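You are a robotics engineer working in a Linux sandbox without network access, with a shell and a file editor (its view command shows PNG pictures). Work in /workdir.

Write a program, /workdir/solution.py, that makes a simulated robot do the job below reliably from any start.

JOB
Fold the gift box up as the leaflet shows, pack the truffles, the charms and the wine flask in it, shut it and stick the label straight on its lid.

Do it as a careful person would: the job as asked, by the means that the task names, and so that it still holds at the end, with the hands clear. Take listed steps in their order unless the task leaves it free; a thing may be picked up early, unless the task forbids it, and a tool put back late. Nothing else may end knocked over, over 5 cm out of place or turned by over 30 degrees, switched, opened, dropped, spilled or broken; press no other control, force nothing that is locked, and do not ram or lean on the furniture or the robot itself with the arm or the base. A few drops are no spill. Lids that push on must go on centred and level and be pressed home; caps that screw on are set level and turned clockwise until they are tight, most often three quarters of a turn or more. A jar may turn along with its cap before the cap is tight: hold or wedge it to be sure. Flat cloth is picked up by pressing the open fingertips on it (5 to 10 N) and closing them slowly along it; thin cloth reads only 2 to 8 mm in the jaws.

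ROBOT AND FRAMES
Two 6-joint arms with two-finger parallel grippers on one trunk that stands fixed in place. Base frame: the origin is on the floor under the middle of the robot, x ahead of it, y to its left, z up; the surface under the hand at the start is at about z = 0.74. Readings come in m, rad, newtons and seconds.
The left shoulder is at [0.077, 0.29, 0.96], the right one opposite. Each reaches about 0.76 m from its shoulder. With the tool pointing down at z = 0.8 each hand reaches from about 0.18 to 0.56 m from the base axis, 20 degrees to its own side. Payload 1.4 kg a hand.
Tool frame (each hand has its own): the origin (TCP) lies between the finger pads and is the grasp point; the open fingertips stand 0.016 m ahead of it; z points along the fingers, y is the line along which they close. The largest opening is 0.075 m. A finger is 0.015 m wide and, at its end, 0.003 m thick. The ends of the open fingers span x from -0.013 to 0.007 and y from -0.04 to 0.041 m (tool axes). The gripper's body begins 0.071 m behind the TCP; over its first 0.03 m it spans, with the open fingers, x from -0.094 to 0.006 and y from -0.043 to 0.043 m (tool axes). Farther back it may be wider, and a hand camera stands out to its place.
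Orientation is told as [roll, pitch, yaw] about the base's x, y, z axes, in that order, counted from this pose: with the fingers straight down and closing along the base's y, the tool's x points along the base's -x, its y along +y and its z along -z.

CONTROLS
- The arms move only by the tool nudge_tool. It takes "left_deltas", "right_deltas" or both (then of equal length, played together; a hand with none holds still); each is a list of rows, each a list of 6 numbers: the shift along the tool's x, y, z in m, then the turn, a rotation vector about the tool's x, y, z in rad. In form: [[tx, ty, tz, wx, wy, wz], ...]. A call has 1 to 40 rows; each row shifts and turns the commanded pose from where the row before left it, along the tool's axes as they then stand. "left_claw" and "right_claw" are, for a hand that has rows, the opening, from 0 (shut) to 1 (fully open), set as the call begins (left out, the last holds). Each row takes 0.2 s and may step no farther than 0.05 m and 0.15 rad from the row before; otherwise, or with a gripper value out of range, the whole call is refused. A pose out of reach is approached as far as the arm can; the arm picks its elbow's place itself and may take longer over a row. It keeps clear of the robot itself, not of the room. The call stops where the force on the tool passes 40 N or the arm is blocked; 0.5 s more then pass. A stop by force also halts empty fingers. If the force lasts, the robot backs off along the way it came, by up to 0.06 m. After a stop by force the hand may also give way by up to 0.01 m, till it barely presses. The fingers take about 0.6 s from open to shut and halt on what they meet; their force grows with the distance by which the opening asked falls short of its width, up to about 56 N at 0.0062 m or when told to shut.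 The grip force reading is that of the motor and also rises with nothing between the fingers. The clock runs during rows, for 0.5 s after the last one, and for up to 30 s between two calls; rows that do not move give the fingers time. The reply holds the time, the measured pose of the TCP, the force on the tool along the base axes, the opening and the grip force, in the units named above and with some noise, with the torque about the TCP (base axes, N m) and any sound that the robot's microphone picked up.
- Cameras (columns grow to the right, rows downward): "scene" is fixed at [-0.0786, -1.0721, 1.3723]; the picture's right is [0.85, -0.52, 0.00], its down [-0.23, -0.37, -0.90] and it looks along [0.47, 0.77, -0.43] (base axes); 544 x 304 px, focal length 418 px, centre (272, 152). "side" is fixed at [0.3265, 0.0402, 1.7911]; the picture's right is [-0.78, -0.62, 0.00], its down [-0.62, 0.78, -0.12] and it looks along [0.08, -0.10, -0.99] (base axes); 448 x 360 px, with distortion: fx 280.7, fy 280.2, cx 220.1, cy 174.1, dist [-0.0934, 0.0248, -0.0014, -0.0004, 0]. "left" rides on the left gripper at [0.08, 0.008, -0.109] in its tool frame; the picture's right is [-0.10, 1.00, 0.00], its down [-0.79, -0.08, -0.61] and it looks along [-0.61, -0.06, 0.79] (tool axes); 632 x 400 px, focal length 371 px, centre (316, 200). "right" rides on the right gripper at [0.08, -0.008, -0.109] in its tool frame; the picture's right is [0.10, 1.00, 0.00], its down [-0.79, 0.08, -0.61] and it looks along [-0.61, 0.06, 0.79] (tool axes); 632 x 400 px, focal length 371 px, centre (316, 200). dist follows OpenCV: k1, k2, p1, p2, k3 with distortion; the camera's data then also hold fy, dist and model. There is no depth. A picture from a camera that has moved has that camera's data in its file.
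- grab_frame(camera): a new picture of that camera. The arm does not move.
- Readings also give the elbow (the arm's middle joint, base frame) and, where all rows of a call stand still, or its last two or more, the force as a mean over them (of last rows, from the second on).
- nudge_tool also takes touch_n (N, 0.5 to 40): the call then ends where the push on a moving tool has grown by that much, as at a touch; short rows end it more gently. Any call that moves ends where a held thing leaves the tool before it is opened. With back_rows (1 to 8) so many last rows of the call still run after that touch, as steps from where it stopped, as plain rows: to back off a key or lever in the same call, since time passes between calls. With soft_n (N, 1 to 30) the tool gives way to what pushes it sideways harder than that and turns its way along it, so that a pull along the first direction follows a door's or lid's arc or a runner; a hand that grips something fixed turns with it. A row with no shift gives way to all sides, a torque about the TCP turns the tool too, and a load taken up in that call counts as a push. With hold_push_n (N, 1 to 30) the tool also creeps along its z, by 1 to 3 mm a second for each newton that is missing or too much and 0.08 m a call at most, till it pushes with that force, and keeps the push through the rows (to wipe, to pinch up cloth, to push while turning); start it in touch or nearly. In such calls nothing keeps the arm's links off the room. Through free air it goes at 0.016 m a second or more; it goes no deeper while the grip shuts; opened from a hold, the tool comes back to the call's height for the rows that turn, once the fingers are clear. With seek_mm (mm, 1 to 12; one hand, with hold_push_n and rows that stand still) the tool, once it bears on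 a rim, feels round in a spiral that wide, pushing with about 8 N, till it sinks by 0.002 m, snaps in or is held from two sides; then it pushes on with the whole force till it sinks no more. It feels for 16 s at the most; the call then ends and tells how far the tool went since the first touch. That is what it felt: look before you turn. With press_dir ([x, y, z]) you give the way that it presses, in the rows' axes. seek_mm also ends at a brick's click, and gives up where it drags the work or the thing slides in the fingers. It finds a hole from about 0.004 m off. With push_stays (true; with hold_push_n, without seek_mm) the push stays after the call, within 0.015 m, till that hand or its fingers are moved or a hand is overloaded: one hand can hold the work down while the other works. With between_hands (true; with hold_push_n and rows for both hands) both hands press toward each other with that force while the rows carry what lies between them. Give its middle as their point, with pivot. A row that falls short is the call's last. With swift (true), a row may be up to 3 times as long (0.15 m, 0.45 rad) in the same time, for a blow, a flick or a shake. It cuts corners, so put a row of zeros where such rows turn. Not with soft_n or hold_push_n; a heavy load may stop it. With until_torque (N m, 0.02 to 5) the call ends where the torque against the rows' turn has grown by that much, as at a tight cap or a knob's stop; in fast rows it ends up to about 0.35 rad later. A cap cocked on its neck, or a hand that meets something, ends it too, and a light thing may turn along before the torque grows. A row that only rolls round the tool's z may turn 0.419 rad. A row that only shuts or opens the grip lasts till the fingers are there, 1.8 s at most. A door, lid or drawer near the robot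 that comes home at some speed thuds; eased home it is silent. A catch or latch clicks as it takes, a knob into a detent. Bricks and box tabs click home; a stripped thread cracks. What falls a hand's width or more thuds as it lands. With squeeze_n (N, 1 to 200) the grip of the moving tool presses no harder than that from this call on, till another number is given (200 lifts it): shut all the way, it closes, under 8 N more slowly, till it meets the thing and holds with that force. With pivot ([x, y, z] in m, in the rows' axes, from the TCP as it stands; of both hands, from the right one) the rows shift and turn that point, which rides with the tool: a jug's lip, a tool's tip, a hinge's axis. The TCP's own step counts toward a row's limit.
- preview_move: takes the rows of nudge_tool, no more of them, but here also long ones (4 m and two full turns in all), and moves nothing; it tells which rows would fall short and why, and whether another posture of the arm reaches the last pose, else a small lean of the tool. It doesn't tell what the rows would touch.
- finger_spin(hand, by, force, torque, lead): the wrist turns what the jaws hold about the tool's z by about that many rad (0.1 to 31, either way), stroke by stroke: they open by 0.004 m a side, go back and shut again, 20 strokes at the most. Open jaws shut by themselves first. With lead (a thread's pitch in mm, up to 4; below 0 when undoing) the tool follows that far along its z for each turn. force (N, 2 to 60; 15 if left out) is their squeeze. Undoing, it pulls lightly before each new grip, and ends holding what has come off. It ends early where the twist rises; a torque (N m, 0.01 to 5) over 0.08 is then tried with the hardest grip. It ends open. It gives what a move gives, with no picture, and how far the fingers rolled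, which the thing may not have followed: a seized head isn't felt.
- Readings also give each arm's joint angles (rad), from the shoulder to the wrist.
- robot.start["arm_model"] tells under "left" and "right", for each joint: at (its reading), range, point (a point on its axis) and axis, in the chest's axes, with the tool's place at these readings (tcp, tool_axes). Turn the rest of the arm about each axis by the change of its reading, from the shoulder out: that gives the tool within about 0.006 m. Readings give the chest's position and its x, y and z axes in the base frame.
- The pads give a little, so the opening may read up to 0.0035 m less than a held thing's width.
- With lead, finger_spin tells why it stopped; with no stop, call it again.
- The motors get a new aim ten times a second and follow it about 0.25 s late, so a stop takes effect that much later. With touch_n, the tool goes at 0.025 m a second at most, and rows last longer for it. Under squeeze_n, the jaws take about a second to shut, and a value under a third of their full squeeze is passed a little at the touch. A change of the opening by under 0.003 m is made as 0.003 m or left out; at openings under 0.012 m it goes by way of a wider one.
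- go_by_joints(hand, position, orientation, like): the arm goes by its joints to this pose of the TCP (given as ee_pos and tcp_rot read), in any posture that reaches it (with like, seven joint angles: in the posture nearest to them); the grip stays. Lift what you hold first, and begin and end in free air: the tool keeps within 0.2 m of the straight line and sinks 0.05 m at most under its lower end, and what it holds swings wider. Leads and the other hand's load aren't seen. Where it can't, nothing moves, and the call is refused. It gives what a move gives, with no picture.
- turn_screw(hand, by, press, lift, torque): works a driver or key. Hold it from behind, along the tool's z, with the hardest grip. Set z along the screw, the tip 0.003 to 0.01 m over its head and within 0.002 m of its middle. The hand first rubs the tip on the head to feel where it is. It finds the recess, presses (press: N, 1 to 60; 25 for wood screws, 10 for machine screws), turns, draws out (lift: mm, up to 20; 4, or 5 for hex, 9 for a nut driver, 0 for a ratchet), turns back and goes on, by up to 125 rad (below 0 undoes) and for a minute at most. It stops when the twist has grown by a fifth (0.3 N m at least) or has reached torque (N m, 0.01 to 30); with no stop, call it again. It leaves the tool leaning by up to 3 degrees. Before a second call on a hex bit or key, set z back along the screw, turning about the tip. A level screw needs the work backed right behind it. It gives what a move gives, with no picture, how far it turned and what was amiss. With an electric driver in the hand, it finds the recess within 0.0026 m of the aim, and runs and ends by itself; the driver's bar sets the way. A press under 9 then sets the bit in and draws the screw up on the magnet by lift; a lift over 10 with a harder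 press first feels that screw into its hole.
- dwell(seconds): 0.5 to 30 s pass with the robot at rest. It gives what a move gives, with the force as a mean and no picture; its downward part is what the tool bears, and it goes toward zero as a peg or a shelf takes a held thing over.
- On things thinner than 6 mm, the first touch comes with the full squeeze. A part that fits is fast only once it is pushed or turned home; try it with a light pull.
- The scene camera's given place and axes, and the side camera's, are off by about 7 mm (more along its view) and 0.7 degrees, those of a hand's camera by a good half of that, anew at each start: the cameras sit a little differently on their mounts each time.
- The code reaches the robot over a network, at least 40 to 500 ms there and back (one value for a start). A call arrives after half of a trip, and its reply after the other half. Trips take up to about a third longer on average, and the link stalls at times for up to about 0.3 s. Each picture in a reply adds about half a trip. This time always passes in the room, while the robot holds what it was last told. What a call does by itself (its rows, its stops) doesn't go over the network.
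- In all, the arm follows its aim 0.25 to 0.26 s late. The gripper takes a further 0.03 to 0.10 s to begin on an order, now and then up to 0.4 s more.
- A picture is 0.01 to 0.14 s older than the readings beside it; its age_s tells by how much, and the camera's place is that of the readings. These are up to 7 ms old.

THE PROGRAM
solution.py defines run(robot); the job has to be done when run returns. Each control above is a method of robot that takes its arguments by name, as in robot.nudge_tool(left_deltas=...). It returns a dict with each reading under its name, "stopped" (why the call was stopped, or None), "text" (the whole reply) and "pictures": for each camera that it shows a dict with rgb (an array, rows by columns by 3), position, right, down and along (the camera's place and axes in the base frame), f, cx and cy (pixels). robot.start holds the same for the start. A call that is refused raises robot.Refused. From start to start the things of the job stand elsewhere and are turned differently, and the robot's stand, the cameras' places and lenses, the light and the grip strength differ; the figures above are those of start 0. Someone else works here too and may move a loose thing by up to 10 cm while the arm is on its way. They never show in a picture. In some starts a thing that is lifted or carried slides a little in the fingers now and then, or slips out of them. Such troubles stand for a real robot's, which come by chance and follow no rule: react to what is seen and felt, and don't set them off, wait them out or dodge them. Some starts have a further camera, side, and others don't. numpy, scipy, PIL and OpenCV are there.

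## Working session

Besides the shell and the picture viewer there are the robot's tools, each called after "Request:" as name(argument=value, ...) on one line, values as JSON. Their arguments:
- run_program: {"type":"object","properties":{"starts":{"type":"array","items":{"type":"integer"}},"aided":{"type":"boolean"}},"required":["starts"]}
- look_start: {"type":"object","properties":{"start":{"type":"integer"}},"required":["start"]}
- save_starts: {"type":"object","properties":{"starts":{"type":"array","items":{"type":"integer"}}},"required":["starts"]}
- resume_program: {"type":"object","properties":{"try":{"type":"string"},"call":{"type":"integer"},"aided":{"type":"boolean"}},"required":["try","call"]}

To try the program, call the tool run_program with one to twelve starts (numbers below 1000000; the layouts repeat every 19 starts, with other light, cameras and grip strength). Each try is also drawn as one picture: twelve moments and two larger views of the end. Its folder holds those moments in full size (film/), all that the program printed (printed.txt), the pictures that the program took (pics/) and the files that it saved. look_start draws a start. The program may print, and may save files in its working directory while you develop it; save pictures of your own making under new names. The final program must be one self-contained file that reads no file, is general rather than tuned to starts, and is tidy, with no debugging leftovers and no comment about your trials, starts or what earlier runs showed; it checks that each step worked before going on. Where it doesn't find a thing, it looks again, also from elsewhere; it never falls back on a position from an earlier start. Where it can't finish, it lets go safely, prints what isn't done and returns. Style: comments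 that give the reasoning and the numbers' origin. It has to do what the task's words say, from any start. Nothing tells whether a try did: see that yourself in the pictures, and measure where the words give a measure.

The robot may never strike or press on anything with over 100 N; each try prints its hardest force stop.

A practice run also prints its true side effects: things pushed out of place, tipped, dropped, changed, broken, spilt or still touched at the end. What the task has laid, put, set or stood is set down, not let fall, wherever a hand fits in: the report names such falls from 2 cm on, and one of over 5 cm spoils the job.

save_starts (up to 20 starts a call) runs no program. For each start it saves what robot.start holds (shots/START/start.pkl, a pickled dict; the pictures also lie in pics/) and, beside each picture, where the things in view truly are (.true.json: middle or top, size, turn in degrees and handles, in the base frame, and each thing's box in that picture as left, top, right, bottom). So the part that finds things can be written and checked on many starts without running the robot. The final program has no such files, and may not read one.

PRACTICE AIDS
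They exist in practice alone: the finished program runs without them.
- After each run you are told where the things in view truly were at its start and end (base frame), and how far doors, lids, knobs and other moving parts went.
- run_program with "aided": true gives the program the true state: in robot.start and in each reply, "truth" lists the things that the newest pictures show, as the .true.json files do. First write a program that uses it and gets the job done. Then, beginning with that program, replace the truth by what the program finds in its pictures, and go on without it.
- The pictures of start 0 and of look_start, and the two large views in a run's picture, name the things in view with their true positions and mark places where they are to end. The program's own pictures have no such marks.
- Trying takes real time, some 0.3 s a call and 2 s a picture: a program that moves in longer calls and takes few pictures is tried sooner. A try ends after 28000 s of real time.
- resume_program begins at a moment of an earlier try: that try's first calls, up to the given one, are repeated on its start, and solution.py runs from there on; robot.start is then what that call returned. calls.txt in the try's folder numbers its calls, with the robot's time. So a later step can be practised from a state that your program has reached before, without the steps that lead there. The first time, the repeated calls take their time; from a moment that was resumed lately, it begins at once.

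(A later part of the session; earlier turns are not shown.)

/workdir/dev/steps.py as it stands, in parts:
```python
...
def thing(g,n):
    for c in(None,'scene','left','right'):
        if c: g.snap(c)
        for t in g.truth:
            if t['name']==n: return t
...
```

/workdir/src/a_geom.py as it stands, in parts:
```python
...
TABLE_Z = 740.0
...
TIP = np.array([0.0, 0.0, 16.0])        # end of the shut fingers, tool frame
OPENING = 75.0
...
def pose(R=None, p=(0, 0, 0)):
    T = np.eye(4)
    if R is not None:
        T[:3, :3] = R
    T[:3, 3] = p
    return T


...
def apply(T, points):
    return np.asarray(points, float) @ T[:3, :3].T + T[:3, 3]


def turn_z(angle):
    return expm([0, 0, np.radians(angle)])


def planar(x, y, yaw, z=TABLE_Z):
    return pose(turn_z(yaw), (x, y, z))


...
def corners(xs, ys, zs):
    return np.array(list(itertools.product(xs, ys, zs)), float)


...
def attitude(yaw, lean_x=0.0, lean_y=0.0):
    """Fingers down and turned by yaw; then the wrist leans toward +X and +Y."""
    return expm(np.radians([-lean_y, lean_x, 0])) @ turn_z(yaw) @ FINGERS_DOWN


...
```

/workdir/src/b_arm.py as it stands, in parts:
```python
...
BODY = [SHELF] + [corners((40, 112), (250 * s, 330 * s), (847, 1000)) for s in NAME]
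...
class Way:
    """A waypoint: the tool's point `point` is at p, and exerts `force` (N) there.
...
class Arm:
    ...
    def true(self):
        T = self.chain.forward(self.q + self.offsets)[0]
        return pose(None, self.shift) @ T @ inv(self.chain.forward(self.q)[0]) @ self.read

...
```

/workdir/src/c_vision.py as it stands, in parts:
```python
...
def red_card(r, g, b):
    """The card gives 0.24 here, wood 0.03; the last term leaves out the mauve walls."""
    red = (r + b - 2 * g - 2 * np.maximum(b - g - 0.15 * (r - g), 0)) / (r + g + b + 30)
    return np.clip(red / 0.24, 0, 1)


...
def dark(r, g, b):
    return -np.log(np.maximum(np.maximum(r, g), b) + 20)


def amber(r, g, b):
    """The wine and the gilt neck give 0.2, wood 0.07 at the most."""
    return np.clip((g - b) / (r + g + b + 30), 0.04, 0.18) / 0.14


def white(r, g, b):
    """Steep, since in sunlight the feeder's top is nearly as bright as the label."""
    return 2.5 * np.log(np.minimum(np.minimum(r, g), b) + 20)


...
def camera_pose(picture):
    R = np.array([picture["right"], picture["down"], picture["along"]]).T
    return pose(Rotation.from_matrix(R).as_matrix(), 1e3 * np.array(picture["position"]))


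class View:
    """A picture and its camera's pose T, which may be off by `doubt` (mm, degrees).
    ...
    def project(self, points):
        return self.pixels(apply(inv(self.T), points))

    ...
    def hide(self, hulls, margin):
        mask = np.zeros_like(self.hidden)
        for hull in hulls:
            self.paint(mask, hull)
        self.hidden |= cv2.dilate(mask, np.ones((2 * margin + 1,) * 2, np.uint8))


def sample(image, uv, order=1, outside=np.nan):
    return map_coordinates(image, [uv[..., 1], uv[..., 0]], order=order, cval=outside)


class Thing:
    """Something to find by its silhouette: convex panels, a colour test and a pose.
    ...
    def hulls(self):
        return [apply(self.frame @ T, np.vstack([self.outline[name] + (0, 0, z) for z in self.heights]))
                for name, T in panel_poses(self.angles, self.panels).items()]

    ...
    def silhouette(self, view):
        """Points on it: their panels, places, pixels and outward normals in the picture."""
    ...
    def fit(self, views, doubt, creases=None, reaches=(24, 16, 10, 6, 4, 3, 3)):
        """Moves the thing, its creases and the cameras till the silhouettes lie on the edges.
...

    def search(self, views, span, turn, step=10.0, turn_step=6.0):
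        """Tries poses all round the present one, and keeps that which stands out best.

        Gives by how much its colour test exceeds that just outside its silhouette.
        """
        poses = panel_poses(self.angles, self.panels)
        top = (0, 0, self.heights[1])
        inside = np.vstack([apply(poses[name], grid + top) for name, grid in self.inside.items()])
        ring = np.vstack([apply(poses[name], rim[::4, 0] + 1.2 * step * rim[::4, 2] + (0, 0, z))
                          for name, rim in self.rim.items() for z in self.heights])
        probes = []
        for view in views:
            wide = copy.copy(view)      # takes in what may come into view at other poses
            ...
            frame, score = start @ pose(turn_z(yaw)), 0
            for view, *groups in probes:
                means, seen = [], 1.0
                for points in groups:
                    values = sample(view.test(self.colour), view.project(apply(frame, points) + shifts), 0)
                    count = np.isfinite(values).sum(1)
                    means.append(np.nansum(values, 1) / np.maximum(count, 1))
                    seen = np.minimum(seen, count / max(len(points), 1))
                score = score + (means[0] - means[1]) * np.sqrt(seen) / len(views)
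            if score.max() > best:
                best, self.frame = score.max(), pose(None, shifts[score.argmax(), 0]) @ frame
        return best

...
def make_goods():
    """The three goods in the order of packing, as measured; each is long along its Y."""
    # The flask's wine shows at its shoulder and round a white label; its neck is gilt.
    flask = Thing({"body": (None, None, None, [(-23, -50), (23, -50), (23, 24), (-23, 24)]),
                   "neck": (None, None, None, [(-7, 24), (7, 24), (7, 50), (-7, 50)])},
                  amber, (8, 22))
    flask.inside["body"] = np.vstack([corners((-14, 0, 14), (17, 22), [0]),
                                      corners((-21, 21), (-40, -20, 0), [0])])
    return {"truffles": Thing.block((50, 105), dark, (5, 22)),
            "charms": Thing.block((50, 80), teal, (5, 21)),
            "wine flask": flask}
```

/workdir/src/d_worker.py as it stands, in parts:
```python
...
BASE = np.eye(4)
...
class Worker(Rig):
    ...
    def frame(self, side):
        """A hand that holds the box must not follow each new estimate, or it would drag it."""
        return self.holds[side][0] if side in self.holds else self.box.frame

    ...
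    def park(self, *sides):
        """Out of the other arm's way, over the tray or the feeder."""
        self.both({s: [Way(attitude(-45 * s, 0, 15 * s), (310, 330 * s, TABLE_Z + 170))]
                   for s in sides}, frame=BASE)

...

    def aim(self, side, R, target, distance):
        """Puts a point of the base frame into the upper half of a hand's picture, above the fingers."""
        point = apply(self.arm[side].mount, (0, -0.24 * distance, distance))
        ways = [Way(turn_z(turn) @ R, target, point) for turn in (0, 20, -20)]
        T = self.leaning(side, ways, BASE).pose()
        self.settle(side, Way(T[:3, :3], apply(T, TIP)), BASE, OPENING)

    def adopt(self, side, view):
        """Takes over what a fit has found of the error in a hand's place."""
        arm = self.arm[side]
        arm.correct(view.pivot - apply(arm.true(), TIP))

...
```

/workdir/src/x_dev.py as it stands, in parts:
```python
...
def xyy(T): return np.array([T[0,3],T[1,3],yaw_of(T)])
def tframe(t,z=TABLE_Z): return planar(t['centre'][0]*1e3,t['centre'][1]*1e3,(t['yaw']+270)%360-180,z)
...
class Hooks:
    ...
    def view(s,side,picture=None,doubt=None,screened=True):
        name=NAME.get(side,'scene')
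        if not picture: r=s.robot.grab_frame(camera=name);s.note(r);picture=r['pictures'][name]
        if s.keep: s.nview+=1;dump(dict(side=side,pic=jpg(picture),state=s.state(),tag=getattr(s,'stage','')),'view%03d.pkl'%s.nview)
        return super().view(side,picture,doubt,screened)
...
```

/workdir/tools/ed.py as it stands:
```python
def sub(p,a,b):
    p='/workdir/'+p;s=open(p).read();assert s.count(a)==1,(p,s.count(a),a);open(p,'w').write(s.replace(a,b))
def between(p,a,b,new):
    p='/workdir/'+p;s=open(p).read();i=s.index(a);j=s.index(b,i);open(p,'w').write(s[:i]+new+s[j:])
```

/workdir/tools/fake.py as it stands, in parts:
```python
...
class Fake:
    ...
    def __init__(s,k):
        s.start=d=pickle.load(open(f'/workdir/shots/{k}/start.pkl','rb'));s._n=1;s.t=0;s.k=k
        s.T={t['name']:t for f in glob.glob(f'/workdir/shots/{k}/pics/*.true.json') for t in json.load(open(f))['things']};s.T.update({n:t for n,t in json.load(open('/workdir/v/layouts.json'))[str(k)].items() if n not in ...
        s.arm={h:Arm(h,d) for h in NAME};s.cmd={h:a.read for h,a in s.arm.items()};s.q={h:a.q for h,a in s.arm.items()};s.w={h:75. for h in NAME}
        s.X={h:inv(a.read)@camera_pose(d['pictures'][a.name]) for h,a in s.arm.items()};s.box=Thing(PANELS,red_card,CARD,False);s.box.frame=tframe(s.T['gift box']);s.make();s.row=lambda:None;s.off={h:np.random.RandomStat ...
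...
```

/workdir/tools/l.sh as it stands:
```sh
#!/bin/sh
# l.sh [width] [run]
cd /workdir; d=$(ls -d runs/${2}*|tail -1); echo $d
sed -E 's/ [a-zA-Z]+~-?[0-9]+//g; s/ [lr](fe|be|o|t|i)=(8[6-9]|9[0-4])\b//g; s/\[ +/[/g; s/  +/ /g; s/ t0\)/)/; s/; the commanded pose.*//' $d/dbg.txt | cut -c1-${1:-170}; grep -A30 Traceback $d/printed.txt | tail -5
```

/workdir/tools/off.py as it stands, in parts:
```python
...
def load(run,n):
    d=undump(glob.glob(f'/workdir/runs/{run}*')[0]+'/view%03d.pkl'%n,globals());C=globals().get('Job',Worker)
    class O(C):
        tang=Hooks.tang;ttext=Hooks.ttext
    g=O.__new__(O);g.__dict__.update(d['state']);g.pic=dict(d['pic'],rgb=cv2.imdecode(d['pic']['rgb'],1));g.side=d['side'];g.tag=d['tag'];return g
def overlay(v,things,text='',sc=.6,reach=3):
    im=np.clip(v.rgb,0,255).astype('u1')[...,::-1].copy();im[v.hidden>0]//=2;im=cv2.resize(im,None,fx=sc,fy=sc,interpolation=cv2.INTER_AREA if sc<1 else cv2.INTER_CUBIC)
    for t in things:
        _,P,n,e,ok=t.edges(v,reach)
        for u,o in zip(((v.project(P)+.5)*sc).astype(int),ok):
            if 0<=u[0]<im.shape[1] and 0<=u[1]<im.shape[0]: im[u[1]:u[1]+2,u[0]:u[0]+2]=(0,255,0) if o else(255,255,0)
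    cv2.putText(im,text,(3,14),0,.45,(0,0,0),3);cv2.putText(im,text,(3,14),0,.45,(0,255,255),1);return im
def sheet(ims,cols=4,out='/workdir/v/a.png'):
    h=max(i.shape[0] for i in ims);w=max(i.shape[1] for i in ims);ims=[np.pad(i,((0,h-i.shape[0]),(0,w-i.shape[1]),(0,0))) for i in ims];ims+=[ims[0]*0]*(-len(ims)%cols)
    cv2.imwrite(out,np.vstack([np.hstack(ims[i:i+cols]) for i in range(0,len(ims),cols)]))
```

```bash
cd /workdir; tools/l.sh 150
```

```text
runs/095_start7
267 c118 carry R | B=65 F=90 lfe=85 rfe=-8 box(332 -2 y0)
 look L v40 q0.99 e(-2.7 0.7 y-0.1) lbe-3 lfe-9 L-12 sh [-0.5 4.1 0.3]
 look R v42 q0.99 e(-4.3 0.3 y-0.5) lbe+6 lfe-7 L-11 sh [0.3 3.3 -0.5]
 look L v44 q0.95 e(-1.3 1.2 y-0.4) lfe-7 sh [2.4 5.2 -1.5]
300 c122 take_lid | B=85 L=4 lbe=78 lfe=83 lo=35 box(332 -1 y0)
314 c139 roll_wall L | B=84 F=84 L=5 li=39 box(332 -1 y0)
320 c143 pinch_wall L | B=84 F=84 L=5 li=111 lt=69 box(332 -1 y0)
 !! heard: click, click
326 c148 lock_wall L | B=86 F=87 L=3 box(332 -1 y0)
SAVED s4 call 153 t=330
339 c153 carry L | B=87 F=88 rfe=-7 box(327 72 y2 t1)
 look R v46 q0.98 e(-1.8 2.6 y-0.3) li-4 lt+4 sh [-0.5 2.5 -2.0]
 look R v48 q0.99 e(-2.5 2.9 y0.1) li-4 lt+4 rbe+3 sh [-0.7 0.8 -1.1]
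368 c158 fold_back_ear R | box(328 74 y2 t1)
 look R v50 q0.98 e(-1.7 3.9 y-0.3) li-4 lt+4 F-3 rfe-4 rbe+3 sh [-2.0 -1.2 0.2]
385 c165 fold_front_ear R | box(328 75 y2)
 look R v52 q0.97 e(-1.9 2.6 y-0.8) li-4 lt+4 rfe-5 ro-37 rbe+3 sh [-2.3 1.6 -1.2]
411 c172 raise_flap R | box(327 76 y3)
426 c181 roll_wall R | F=90 b=88 ri=29 rt=100 box(327 75 y2)
433 c185 pinch_wall R | F=88 b=88 ri=105 rt=76 box(328 77 y2)
 !! heard: click, click
438 c190 lock_wall R | F=88 b=88 box(328 76 y2)
 c197 L [-22 87 82]>[-22 89 82] F[-2 0 0] w0 | b=88 lt=85 box(328 76 y2)
 c198 L [-30 89 92]>[-30 90 92] F[1 0 -1] w0 | b=90 lt=85 box(328 76 y2)
448 c196 seat_wall L | b=90 lt=85 box(328 76 y2)
 c205 R [-22 -87 82]>[-22 -87 83] F[-2 -2 0] w0 | b=90 li=95 box(328 77 y2)
 c206 R [-30 -89 92]>[-30 -88 91] F[1 0 0] w0 | b=90 li=95 box(328 77 y2)
462 c204 seat_wall R | b=90 li=95 box(328 77 y2)
SAVED s5 call 207 t=464
468 c207 carry L | B=89 F=89 box(360 6 y27)
 c213 L [-30 150 145]>[-29 150 145] F[1 -1 0] w75 | B=89 F=89 lt=85 box(360 6 y27)
 look L v54 q1.00 e(-3.2 -2.2 y-0.7) li-4 lt+5 sh [-2.2 4.1 -2.4]
 c216 L [198 362 191]>[199 363 193] F[-2 0 -1] w75 | F=89 b=90 box(360 6 y27)
 c218 L [198 329 108]>[198 329 110] F[0 0 0] w75 | b=88 lt=85 box(360 6 y27)
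 c220 L [182 307 42]>[183 307 43] F[-1 -1 0] w75 | b=88 lt=85 box(360 6 y27)
 item v58 ffles e(-7.3 -9.4 y-0.7) sh [-0.2 1.2 4.5]
 c222 L [172 293 8]>[172 292 10] F[-1 0 2] w75 | b=88 lt=85 box(360 6 y27)
 c223 L [172 293 8]>[173 292 10] F[0 0 0] w50 | b=88 lt=85 box(360 6 y27)
 c224 L [172 293 100]>[172 294 101] F[1 0 -2] w50 | b=88 lt=85 box(360 6 y27)
 c225 L [-5 10 100]>[-4 9 102] F[-2 2 -1] w50 | B=89 F=89 lt=85 box(360 6 y27)
 c226 L [0 10 6]>[0 9 11] F[-3 1 12] w50 | B=89 F=89 lt=85 box(360 6 y27)
 c227 L [0 10 7]>[1 9 10] F[-1 -1 2] w58 | B=89 F=89 lt=85 box(360 6 y27)
 c228 L [-25 150 105]>[-24 149 105] F[2 -2 0] w58 | B=89 F=89 lt=85 box(360 6 y27)
508 c212 pack_item truffles | B=89 F=89 lt=85 box(360 6 y27)
 c229 L [-30 150 145]>[-28 150 145] F[-1 0 0] w75 | F=89 b=88 lt=85 box(360 6 y27)
 look L v59 q1.00 e(-3.1 -1.3 y-0.5) li-4 lt+5 sh [-2.7 4.0 -1.6]
 c232 L [199 361 191]>[199 360 193] F[-1 -1 0] w75 | F=89 b=90 box(360 6 y27)
 c234 L [261 267 108]>[261 266 110] F[-2 0 0] w75 | b=88 lt=85 box(360 6 y27)
 c236 L [240 243 42]>[241 242 45] F[-2 -1 1] w75 | B=89 lt=85 box(360 6 y27)
 c238 L [141 244 191]>[142 244 192] F[0 0 0] w75 | b=88 lt=85 box(360 6 y27)
 c240 L [109 405 191]>[110 406 192] F[-2 0 -1] w75 | b=90 box(360 6 y27)
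 c242 L [162 269 108]>[162 269 110] F[-1 1 0] w75 | b=88 lt=85 box(360 6 y27)
 c244 L [192 290 42]>[193 289 44] F[-2 -1 0] w75 | b=88 lt=85 box(360 6 y27)
 item v67 harms e(-5.2 0.4 y-0.7) sh [-0.8 -0.7 4.7]
 c246 L [191 289 8]>[192 288 10] F[-2 1 -1] w75 | b=88 lt=85 box(360 6 y27)
 c247 L [191 289 8]>[192 288 9] F[0 0 0] w49 | b=88 lt=85 box(360 6 y27)
 c248 L [191 289 100]>[191 289 100] F[-1 -1 -2] w49 | b=88 lt=85 box(360 6 y27)
 c249 L [-5 0 100]>[-5 -1 102] F[-2 1 -2] w49 | B=89 F=89 lt=85 box(360 6 y27)
 c250 L [0 0 23]>[-1 -1 29] F[-1 2 12] w49 | B=89 F=89 lt=85 box(360 6 y27)
 c251 L [0 0 24]>[0 1 27] F[1 0 0] w59 | B=89 F=89 lt=85 box(360 6 y27)
 c252 L [-25 150 105]>[-25 151 106] F[-1 0 0] w59 | B=89 F=89 lt=85 box(360 6 y27)
560 c228 pack_item charms | B=89 F=89 lt=85 box(360 6 y27)
 c253 L [-30 150 145]>[-29 151 146] F[0 -1 0] w75 | F=89 b=88 lt=85 box(360 6 y27)
 look L v68 q1.00 e(-2.9 -1.3 y-0.4) li-4 lt+5 sh [-2.8 4.2 -1.5]
 c256 L [199 360 191]>[201 361 191] F[2 1 1] w75 | F=89 b=90 box(360 6 y27)
 c258 L [141 244 191]>[141 244 193] F[-1 0 -1] w75 | b=88 lt=85 box(360 6 y27)
 c260 L [110 405 191]>[110 406 192] F[1 0 1] w75 | b=90 box(360 6 y27)
 c262 L [289 316 191]>[291 315 193] F[-4 -1 -1] w75 | F=89 b=90 box(360 6 y27)
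 settle off 3.3
 c264 L [244 450 191]>[244 434 195] F[7 -25 7] w75 | F=89 b=90 box(360 6 y27)
 settle off 15.7
581 c252 pack_item wine flask TROUBLE it isn't found | box(360 6 y27)
 c266 L [-30 150 145]>[-11 150 132] F[0 0 0] w75 | F=89 b=88 lt=85 box(360 6 y27)
 settle off 22.4
 look L v75 q0.99 e(-2.9 -0.9 y-0.3) li-4 lt+5 sh [-2.4 3.4 -1.9]
 c269 L [200 360 191]>[201 360 191] F[0 1 0] w75 | F=89 b=90 box(360 6 y27)
 c271 L [141 244 191]>[142 246 191] F[-1 0 1] w75 | b=88 lt=85 box(360 6 y27)
 c273 L [110 405 191]>[110 406 191] F[1 0 0] w75 | b=90 box(360 6 y27)
 c275 L [289 315 191]>[289 316 191] F[-3 1 0] w75 | F=89 b=90 box(360 6 y27)
 c277 L [244 449 191]>[241 434 193] F[6 -28 6] w75 | F=89 b=90 box(360 6 y27)
 settle off 15.0
605 c265 pack_item wine flask TROUBLE it isn't found | box(360 6 y27)
 c279 L [-30 150 145]>[-5 150 131] F[2 -1 1] w75 | F=89 b=88 lt=85 box(360 6 y27)
 settle off 28.6
 look L v82 q1.00 e(-3.0 -1.5 y-0.5) li-4 lt+5 sh [-2.4 4.2 0.4]
 c282 L [199 361 191]>[199 361 191] F[0 0 1] w75 | F=89 b=90 box(360 6 y27)
 c284 L [141 244 191]>[140 244 191] F[0 0 -1] w75 | b=88 lt=85 box(360 6 y27)
 c286 L [109 405 191]>[110 406 191] F[2 0 0] w75 | b=90 box(360 6 y27)
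 c288 L [288 316 191]>[290 316 192] F[-3 -1 -1] w75 | F=89 b=90 box(360 6 y27)
 c290 L [244 450 191]>[242 436 193] F[7 -22 6] w75 | F=89 b=90 box(360 6 y27)
 settle off 14.1
629 c278 pack_item wine flask TROUBLE it isn't found | box(360 6 y27)
 c292 L [-30 150 145]>[-12 151 135] F[-1 0 0] w75 | F=89 b=88 lt=85 box(360 6 y27)
 settle off 20.3
 look L v89 q0.99 e(-2.8 -1.0 y-0.4) li-4 lt+5 sh [-2.9 3.7 -1.4]
 c295 L [199 360 191]>[200 359 190] F[-2 0 0] w75 | F=89 b=90 box(360 6 y27)
 c297 L [141 244 191]>[141 244 190] F[1 0 0] w75 | b=88 lt=85 box(360 6 y27)
 c299 L [110 405 191]>[110 406 190] F[2 0 0] w75 | b=90 box(360 6 y27)
 c301 L [288 315 191]>[288 317 191] F[0 0 0] w75 | F=89 b=90 box(360 6 y27)
 c303 L [244 450 191]>[242 435 193] F[7 -24 6] w75 | F=89 b=90 box(360 6 y27)
 settle off 14.2
653 c291 pack_item wine flask TROUBLE it isn't found | box(360 6 y27)
STOP packing the goods packing the wine flask: it isn't found
```

```bash
cd /workdir; cat > v/t36.py <<'E'
import sys;sys.path.insert(0,'/workdir/tools')
from off import *
ims=[]
for n,name in((56,'truffles'),(57,'truffles'),(58,'truffles'),(61,'charms'),(67,'charms'),(70,'wine flask')):
    g=load('095',n);v=g.view(g.side,g.pic)
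    for k,t in g.goods.items(): t.frame=tframe(g.truth[k])@pose(turn_z(-90*(k=='wine flask')+180*0))@pose(turn_z(0))
    ims.append(overlay(v,list(g.goods.values()),'%d'%n,.62))
    if n==56: print({k:(g.truth[k]['centre'],g.truth[k].get('size'),g.truth[k]['yaw']) for k in g.goods})
sheet(ims,3)
E
python3 v/t36.py
```

```text
{'truffles': ([0.388, 0.352, 0.753], [0.105, 0.05, 0.017], 74.0), 'charms': ([0.47, 0.328, 0.753], [0.08, 0.05, 0.016], 74.0), 'wine flask': ([0.307, 0.376, 0.755], [0.046, 0.1, 0.02], 164.0)}
```

View /workdir/v/a.png

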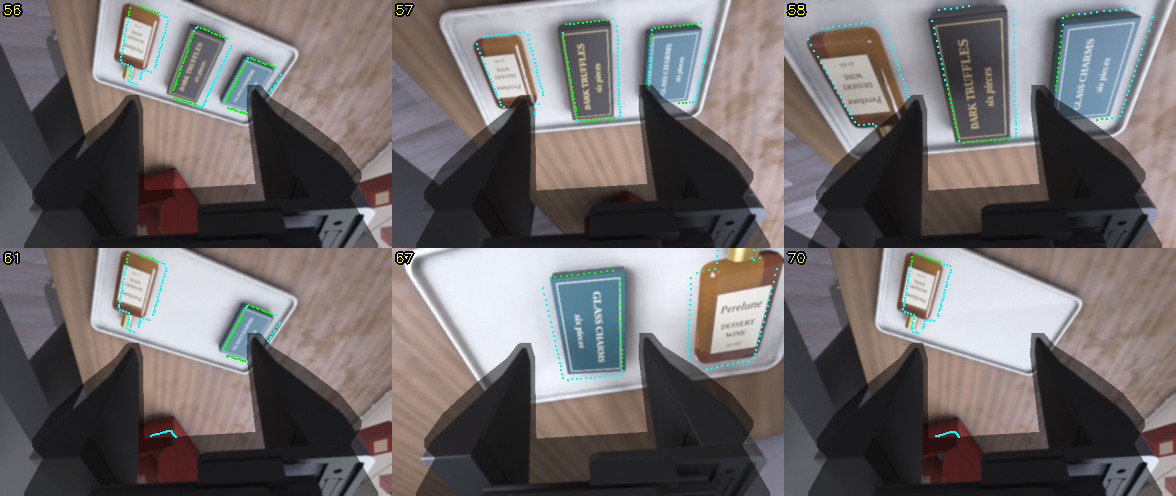

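```bash
cd /workdir; cat > v/t37.py <<'E'
import sys;sys.path.insert(0,'/workdir/tools')
from off import *
ims=[]
for n in(56,67):
    g=load('095',n);v=g.view(g.side,g.pic)
    for c,off in((amber,.28),(teal,0),(dark,-5.5)):
        t=c(*np.moveaxis(v.rgb,2,0))-off;ims.append(cv2.resize(cv2.cvtColor(np.clip(t*200,0,255).astype('u1'),8)[:260],None,fx=.6,fy=.6,interpolation=cv2.INTER_AREA))
    for k,t in g.goods.items():
        t.frame=planar(*g.tray.frame[:2,3],0);sc=t.search([v],180,180,12,15);a=xyy(t.frame)-xyy(tframe(g.truth[k]));print(n,k,'%.2f'%sc,a)
sheet(ims,3)
g=load('095',67);v=g.view(g.side,g.pic);print([v.rgb[y,x].round() for x,y in((550,35),(520,45),(600,40),(570,5),(540,165),(550,110),(320,100),(400,100),(330,270),(500,90))])
E
python3 v/t37.py; python3 - <<'E'
import json,glob
for k in range(19):
    T={}
    for f in glob.glob(f'/workdir/shots/{k}/pics/*.true.json'):
        d=json.load(open(f));d=d if isinstance(d,list) else d.get('things',d)
        for t in d: T[t['name']]=t
    import numpy as np
    t=T.get('gift tray')
    if not t: print(k,'no tray');continue
    a=np.radians(t['yaw']+90);c=np.array(t['centre'][:2]);R=np.array([[np.cos(a),np.sin(a)],[-np.sin(a),np.cos(a)]])
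    print(k,(c*1e3).round(),t['yaw']-90,*['%s(%.0f %.0f %+.0f)'%(n[0],*(1e3*R@(np.array(T[n]['centre'][:2])-c)),T[n]['yaw']-t['yaw']) for n in('truffles','charms','wine flask') if n in T])
E
```

```text
56 truffles 0.46 [ -19.4  -10.8 -179.0]
56 charms 0.63 [  -5.4    1.2 -179.0]
56 wine flask 0.22 [-22.4  61.2 -14.0]
67 truffles 0.31 [ 52.6 341.2 123.0]
67 charms 0.64 [ 0.6 -6.8  8.0]
67 wine flask 0.28 [  1.6   1.2 271.0]
[array([152.0, 110.0,  63.0], dtype=float32), array([196.0, 171.0, 157.0], dtype=float32), array([131.0,  86.0,  71.0], dtype=float32), array([176.0, 152.0,  95.0], dtype=float32), array([180.0, 174.0, 169.0], dtype=float32), array([228.0, 227.0, 225.0], dtype=float32), array([ 82.0, 127.0, 148.0], dtype=float32), array([186.0, 187.0, 196.0], dtype=float32), array([150.0, 125.0, 110.0], dtype=float32), array([149.0, 104.0,  60.0], dtype=float32)]
0 no tray
1 [369. 286.] -171.0 t(0 0 +0) c(-85 1 +0) w(85 -0 +90)
2 [471. 390.] -172.0 t(0 0 +0) c(-85 -0 +0) w(85 1 +90)
3 no tray
4 [426. 174.] -188.0 t(0 0 +0) c(-85 0 +0) w(85 -0 +90)
5 [376. 262.] -4.0 t(0 0 +0) c(-85 1 +0) w(84 -0 +90)
6 [465. 302.] -175.0 t(0 0 +0) c(-84 -1 +0) w(85 -0 +90)
7 [388. 352.] -16.0 t(0 0 +0) c(-85 0 +0) w(84 -1 +90)
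8 [466. 289.] -176.0 t(0 0 +0) c(-85 -0 +0) w(85 -1 +90)
9 [419. 245.] -184.0 t(0 0 +0) c(-84 0 +0) w(85 -0 +90)
10 [369. 296.] -188.0 t(0 0 +0) c(-85 0 +0) w(85 -1 +90)
11 [423. 360.] -188.0 t(0 0 +0) c(-85 0 +0) w(85 -1 +90)
12 no tray
13 no tray
14 [394. 405.] -162.0 t(0 0 +0) c(-85 0 +0) w(85 -1 +90)
15 [374. 256.] -191.0 t(0 0 +0) c(-85 1 +0) w(86 -1 +90)
16 [368. 409.] -166.0 t(0 0 +0) c(-86 -0 +0) w(84 -0 +90)
17 no tray
18 no tray
```

View /workdir/v/a.png

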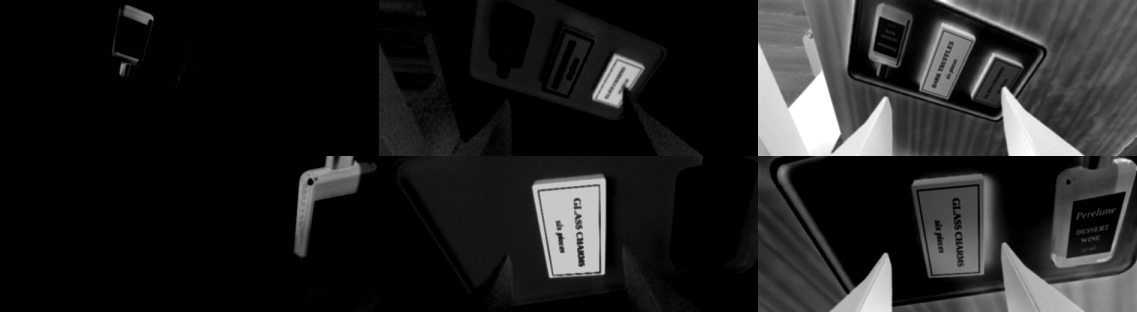

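```bash
cd /workdir; python3 - <<'E'
import cv2,glob,numpy as np
ims=[]
for k in(7,16,14,4):
    im=cv2.imread(glob.glob(f'shots/{k}/pics/*scene.png')[0]);cv2.putText(im,str(k),(3,14),0,.5,(0,255,255),1);ims.append(im)
cv2.imwrite('v/a.png',np.vstack([np.hstack(ims[:2]),np.hstack(ims[2:])]))
E
grep -n "^26[2-5]" runs/095_start7/calls.txt | cut -c1-250
```

```text
262:262 577.8 s nudge_tool
263:263 578.0 s grab_frame
264:264 581.3 s nudge_tool
265:265 581.5 s grab_frame
```

View /workdir/v/a.png

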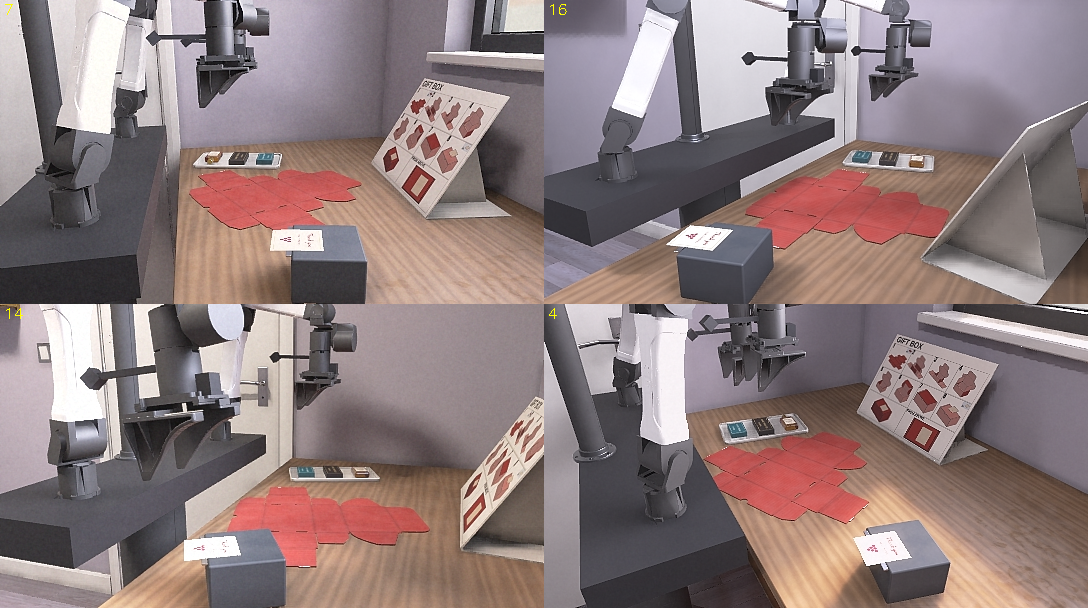

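```bash
cd /workdir; cat > v/t38.py <<'E'
import sys;sys.path.insert(0,'/workdir/tools')
from off import *
ims=[]
for k in range(19):
    d=pickle.load(open(f'shots/{k}/start.pkl','rb'));p=d['pictures']['scene'];v=View(p,camera_pose(p),(0,0,0),(1,1))
    X,Y=np.meshgrid(np.arange(150,900,6.),np.arange(800,150,-6.));P=np.stack([X,Y,X*0+740],-1);uv=v.project(P)
    im=np.dstack([sample(v.rgb[...,c],uv,1,0) for c in(2,1,0)]).astype('u1').copy()
    for y in(500,600): im[(800-y)//6,::3]=255*(y==500)
    cv2.putText(im,str(k),(2,10),0,.35,(0,255,255),1);ims.append(cv2.resize(im,None,fx=1.3,fy=1.3))
sheet(ims,7)
E
python3 v/t38.py
```

```text
(no output)
```

View /workdir/v/a.png

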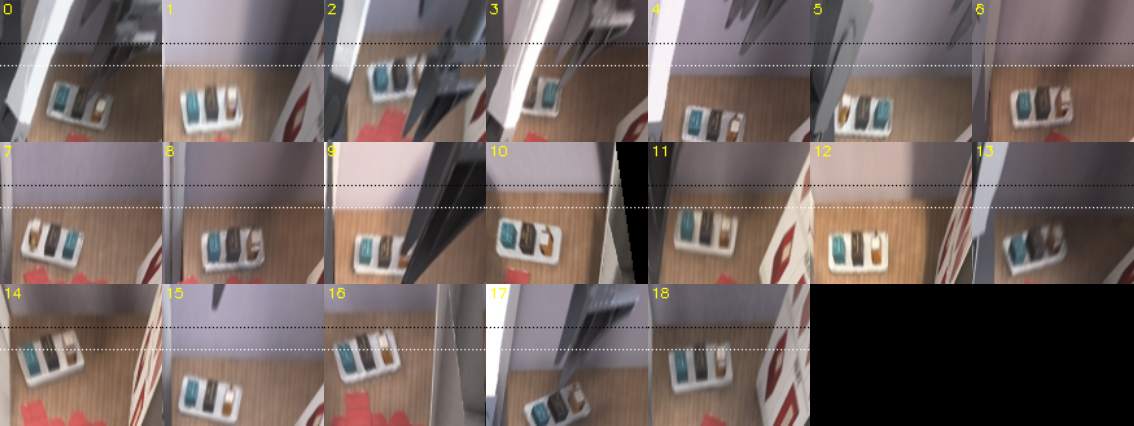

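```bash
cd /workdir; cat > v/t39.py <<'E'
import sys;sys.path.insert(0,'/workdir/tools')
from off import *
ims=[]
for n,z in((70,20),(57,20),(67,20),(67,25)):
    g=load('095',n);v=g.view(g.side,g.pic);F=tframe(g.truth['wine flask'])@pose(turn_z(-90))
    X,Y=np.meshgrid(np.arange(-45,45,1/3),np.arange(70,-70,-1/3));uv=v.project(apply(F,np.stack([X,Y,X*0+z],-1)))
    im=np.dstack([sample(v.rgb[...,c],uv,1,0) for c in(2,1,0)]).astype('u1').copy()
    im[::30,::3]=(255,0,0);im[::3,15::30]=(255,0,0);ims.append(im)
sheet(ims,4)
E
python3 v/t39.py
```

```text
(no output)
```

View /workdir/v/a.png

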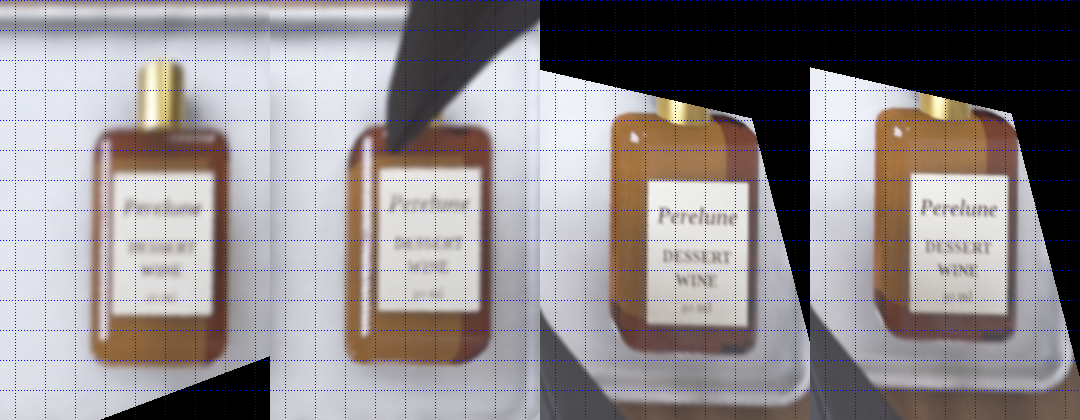

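```bash
cd /workdir; cat > /tmp/e1.py <<'E'
from ed import *
f='src/c_vision.py'
between(f,'def amber(r, g, b):','def white(','''def amber(r, g, b):
    """The wine gives 0.2 or more, wood 0.1; the last term leaves out the card."""
    return np.clip((r - b) / (r + g + b + 30), 0.06, 0.2) / 0.14 - 2 * np.maximum(red_card(r, g, b) - 0.5, 0)


''')
sub(f,'''    def search(self, views, span, turn, step=10.0, turn_step=6.0):
        """Tries poses all round the present one, and keeps that which stands out best.

        Gives by how much its colour test exceeds that just outside its silhouette.
        """''','''    def search(self, views, span, turn, step=10.0, turn_step=6.0, strict=0.0):
        """Tries poses all round the present one, and keeps that which stands out best.

        Gives by how much its colour test exceeds that just outside its silhouette, less
        `strict` times the scatter out there, which tells against the corner of a larger thing.
        """''')
sub(f,'''                score = score + (means[0] - means[1]) * np.sqrt(seen) / len(views)''','''                scatter = np.sqrt(np.nansum((values - means[1][:, None]) ** 2, 1) / np.maximum(count, 1))
                score = score + (means[0] - means[1] - strict * scatter) * np.sqrt(seen) / len(views)''')
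between(f,'    flask = Thing({','    return {"truffles"','''    flask = Thing({"body": (None, None, None, [(-23, -50), (23, -50), (23, 28), (-23, 28)]),
                   "neck": (None, None, None, [(-7, 28), (7, 28), (7, 50), (-7, 50)])},
                  amber, (10, 21))
    flask.inside["body"] = np.vstack([corners((-16, -6, 6, 16), (-44, -40, 19, 23), [0]),
                                      corners((-20, 20), (-25, -10, 5), [0])])
    flask.inside["neck"] = corners((-3, 3), [39], [0])
''')
f='src/d_worker.py'
sub(f,'Way(attitude(-45 * s, 0, 15 * s), (310, 330 * s, TABLE_Z + 170))','Way(attitude(-25 * s, 0, 10 * s), (310, 320 * s, TABLE_Z + 170))')
sub(f,'def aim(self, side, R, target, distance):','def aim(self, side, R, target, distance, opening=OPENING):')
sub(f,'apply(T, TIP)), BASE, OPENING)','apply(T, TIP)), BASE, opening)')
sub(f,'''    def adopt(self, side, view):''','''    def glance(self, side, screened=True):
        """A view that is trusted, so that what it shows is placed relative to the hand."""
        view = self.view(side, doubt=(0.3, 0.1), screened=screened)
        view.T = pose(None, self.arm[side].shift) @ view.T
        return view

    def adopt(self, side, view):''')
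E
PYTHONPATH=tools python3 /tmp/e1.py; cat > v/t37.py <<'E'
import sys;sys.path.insert(0,'/workdir/tools')
from off import *
G=make_goods()
def test(run,n):
    g=load(run,n);v=g.view(g.side,g.pic,doubt=(.3,.1));v.hide(g.box.hulls()+BODY,5);o=[]
    for k,t in G.items():
        t0=time.time();t.frame=planar(*g.truth['gift tray']['centre'][:2]*np.array(1e3),0);sc=t.search([v],180,90+90*(k[0]=='w'),6,10,.7);q=t.fit([v],(8,6),reaches=(8,6,4,3))
        a=xyy(t.frame)-xyy(tframe(g.truth[k]));a[2]=(a[2]+90*(k[0]=='w')+90)%180-90;o.append('%s %.2f q%.2f %s'%(k[0],sc,q,a.round()))
    print(run,n,*o,'%.1fs'%(time.time()-t0))
for n in (56,57,58,61,62,63,64,65,66,67,70,71,72,73,74): test('095',n)
E
python3 v/t37.py | sed 's/\.0//g; s/  */ /g'
```

```text
095 56 t 0.38 q0.92 [-9 4 -1] c 0.57 q0.98 [-8 2 1] w 0.67 q0.84 [-7 5 -1] 0.9s
095 57 t 0.52 q0.79 [-3 8 -1] c 0.59 q0.91 [-8 1 -1] w 0.55 q0.68 [-0 20 3] 0.9s
095 58 t 0.55 q0.93 [-3 2 -1] c 0.45 q0.68 [-7 0 -2] w 0.48 q0.66 [ 3 25 3] 0.9s
095 61 t 0.27 q0.71 [ 61 428 46] c 0.57 q0.96 [-9 2 -1] w 0.68 q0.85 [-6 5 -1] 0.9s
095 62 t 0.41 q00 [ 84 442 -47] c 0.70 q0.98 [-5 2 -0] w 0.50 q0.67 [-7 -0 -0] 1.2s
095 63 t 0.46 q0.86 [-137 147 4] c 0.72 q0.55 [ 2 -2 0] w 0.41 q0.21 [ 4 26 28] 1.1s
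095 64 t 09 q0.21 [ 64 324 -77] c 0.26 q0.33 [ 2 -1 33] w 06 q00 [255 -48 -84] 0.9s
095 65 t 0.26 q00 [ -6 466 -47] c 0.62 q0.98 [-9 1 0] w 0.77 q0.60 [-9 -0 -1] 0.9s
095 66 t 0.23 q0.46 [ 34 308 -50] c 0.76 q0.80 [-7 -5 -0] w 0.60 q0.48 [-6 2 -1] 1s
095 67 t 0.24 q0.53 [ 37 311 -55] c 0.76 q0.97 [-5 -0 -0] w 0.46 q0.38 [-15 -35 3] 1.2s
095 70 t 0.29 q0.72 [ 61 427 46] c 06 q00 [-109 342 -17] w 0.74 q0.83 [-8 1 -1] 1.2s
095 71 t 07 q00 [-144 321 -7] c 04 q00 [-19 306 53] w 06 q00 [ 201 -138 -64] 0.8s
095 72 t 0.27 q0.74 [ 32 434 46] c 08 q00 [-109 342 -17] w 0.81 q0.59 [-9 1 -1] 1s
095 73 t 0.27 q0.70 [ 72 425 47] c 04 q00 [-109 348 -17] w 0.58 q0.88 [-7 7 2] 0.8s
095 74 t 0.22 q0.40 [-55 369 -49] c 04 q00 [-97 348 -47] w 0.56 q0.88 [-12 9 -2] 0.8s
```

```bash
cd /workdir; cat > /tmp/e1.py <<'E'
from ed import *
f='src/c_vision.py'
sub(f,'''    return -np.log(np.maximum(np.maximum(r, g), b) + 20)
''','''    """The last term leaves out wood in the shade."""
    return -np.log(np.maximum(np.maximum(r, g), b) + 20) - 4 * np.abs(r - b) / (r + g + b + 30)
''')
E
PYTHONPATH=tools python3 /tmp/e1.py; sed -i 's/v.hide(g.box.hulls()+BODY,5)/v.hide(g.box.hulls()+[corners((0,200),(-900,900),(740,850))],5)/; s/a.round()))/a.round())+" n%d"%t.edges(v,3)[4].sum())/' v/t37.py; python3 v/t37.py | sed 's/\.0 / /g; s/\.0\]/]/g; s/  */ /g'
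```

```text
095 56 t 0.37 q0.87 [-9 4 -1] n66 c 0.57 q0.98 [-8 2 1] n50 w 0.67 q0.84 [-7 5 -1] n53 0.8s
095 57 t 0.51 q0.61 [-5 9 -5] n46 c 0.59 q0.91 [-8 1 -1] n48 w 0.55 q0.68 [-0 20 3] n39 0.8s
095 58 t 0.51 q0.69 [-5 3 -4] n45 c 0.44 q0.66 [-7 0 -2] n31 w 0.51 q0.66 [ 3 25 3] n33 0.8s
095 61 t 0.23 q0.00 [-60 148 13] n0 c 0.57 q0.96 [-9 2 -1] n50 w 0.68 q0.85 [-6 5 -1] n53 0.8s
095 62 t 0.36 q0.00 [ 84 442 -47] n0 c 0.70 q0.98 [-5 2 -0] n63 w 0.50 q0.67 [-7 -0 -0] n38 0.8s
095 63 t 0.20 q0.63 [ 86 410 -49] n12 c 0.72 q0.55 [ 2 -2 0] n29 w 0.41 q0.21 [ 4 26 28] n4 0.7s
095 64 t 0.08 q0.04 [164 273 -48] n2 c 0.26 q0.33 [ 2 -1 33] n5 w 0.06 q0.00 [255 -48 -84] n0 0.9s
095 65 t 0.27 q0.00 [ -6 466 -47] n0 c 0.62 q0.98 [-9 1 0] n49 w 0.77 q0.60 [-9 -0 -1] n41 1.1s
095 66 t 0.14 q0.58 [ 6 357 -50] n34 c 0.77 q0.98 [-5 0 -0] n63 w 0.60 q0.48 [-6 2 -1] n28 1.3s
095 67 t 0.25 q0.00 [-108 298 -57] n0 c 0.76 q0.97 [-5 -0 -0] n62 w 0.46 q0.38 [-15 -35 3] n9 1.3s
095 70 t 0.24 q0.00 [-60 147 13] n0 c 0.06 q0.00 [-109 342 -17] n0 w 0.74 q0.83 [-8 1 -1] n55 1.3s
095 71 t 0.08 q0.00 [156 255 -47] n0 c 0.04 q0.00 [-19 306 53] n0 w 0.06 q0.00 [ 201 -138 -64] n0 1.0s
095 72 t 0.25 q0.71 [ 20 466 -44] n12 c 0.08 q0.00 [-109 342 -17] n0 w 0.81 q0.59 [-9 1 -1] n40 0.9s
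095 73 t 0.27 q0.35 [ 6 429 66] n9 c 0.03 q0.00 [-91 360 -47] n0 w 0.58 q0.88 [-7 7 2] n46 0.8s
095 74 t 0.13 q0.67 [-132 377 -42] n26 c 0.04 q0.00 [-97 342 -47] n0 w 0.56 q0.88 [-12 9 -2] n43 1.0s
```

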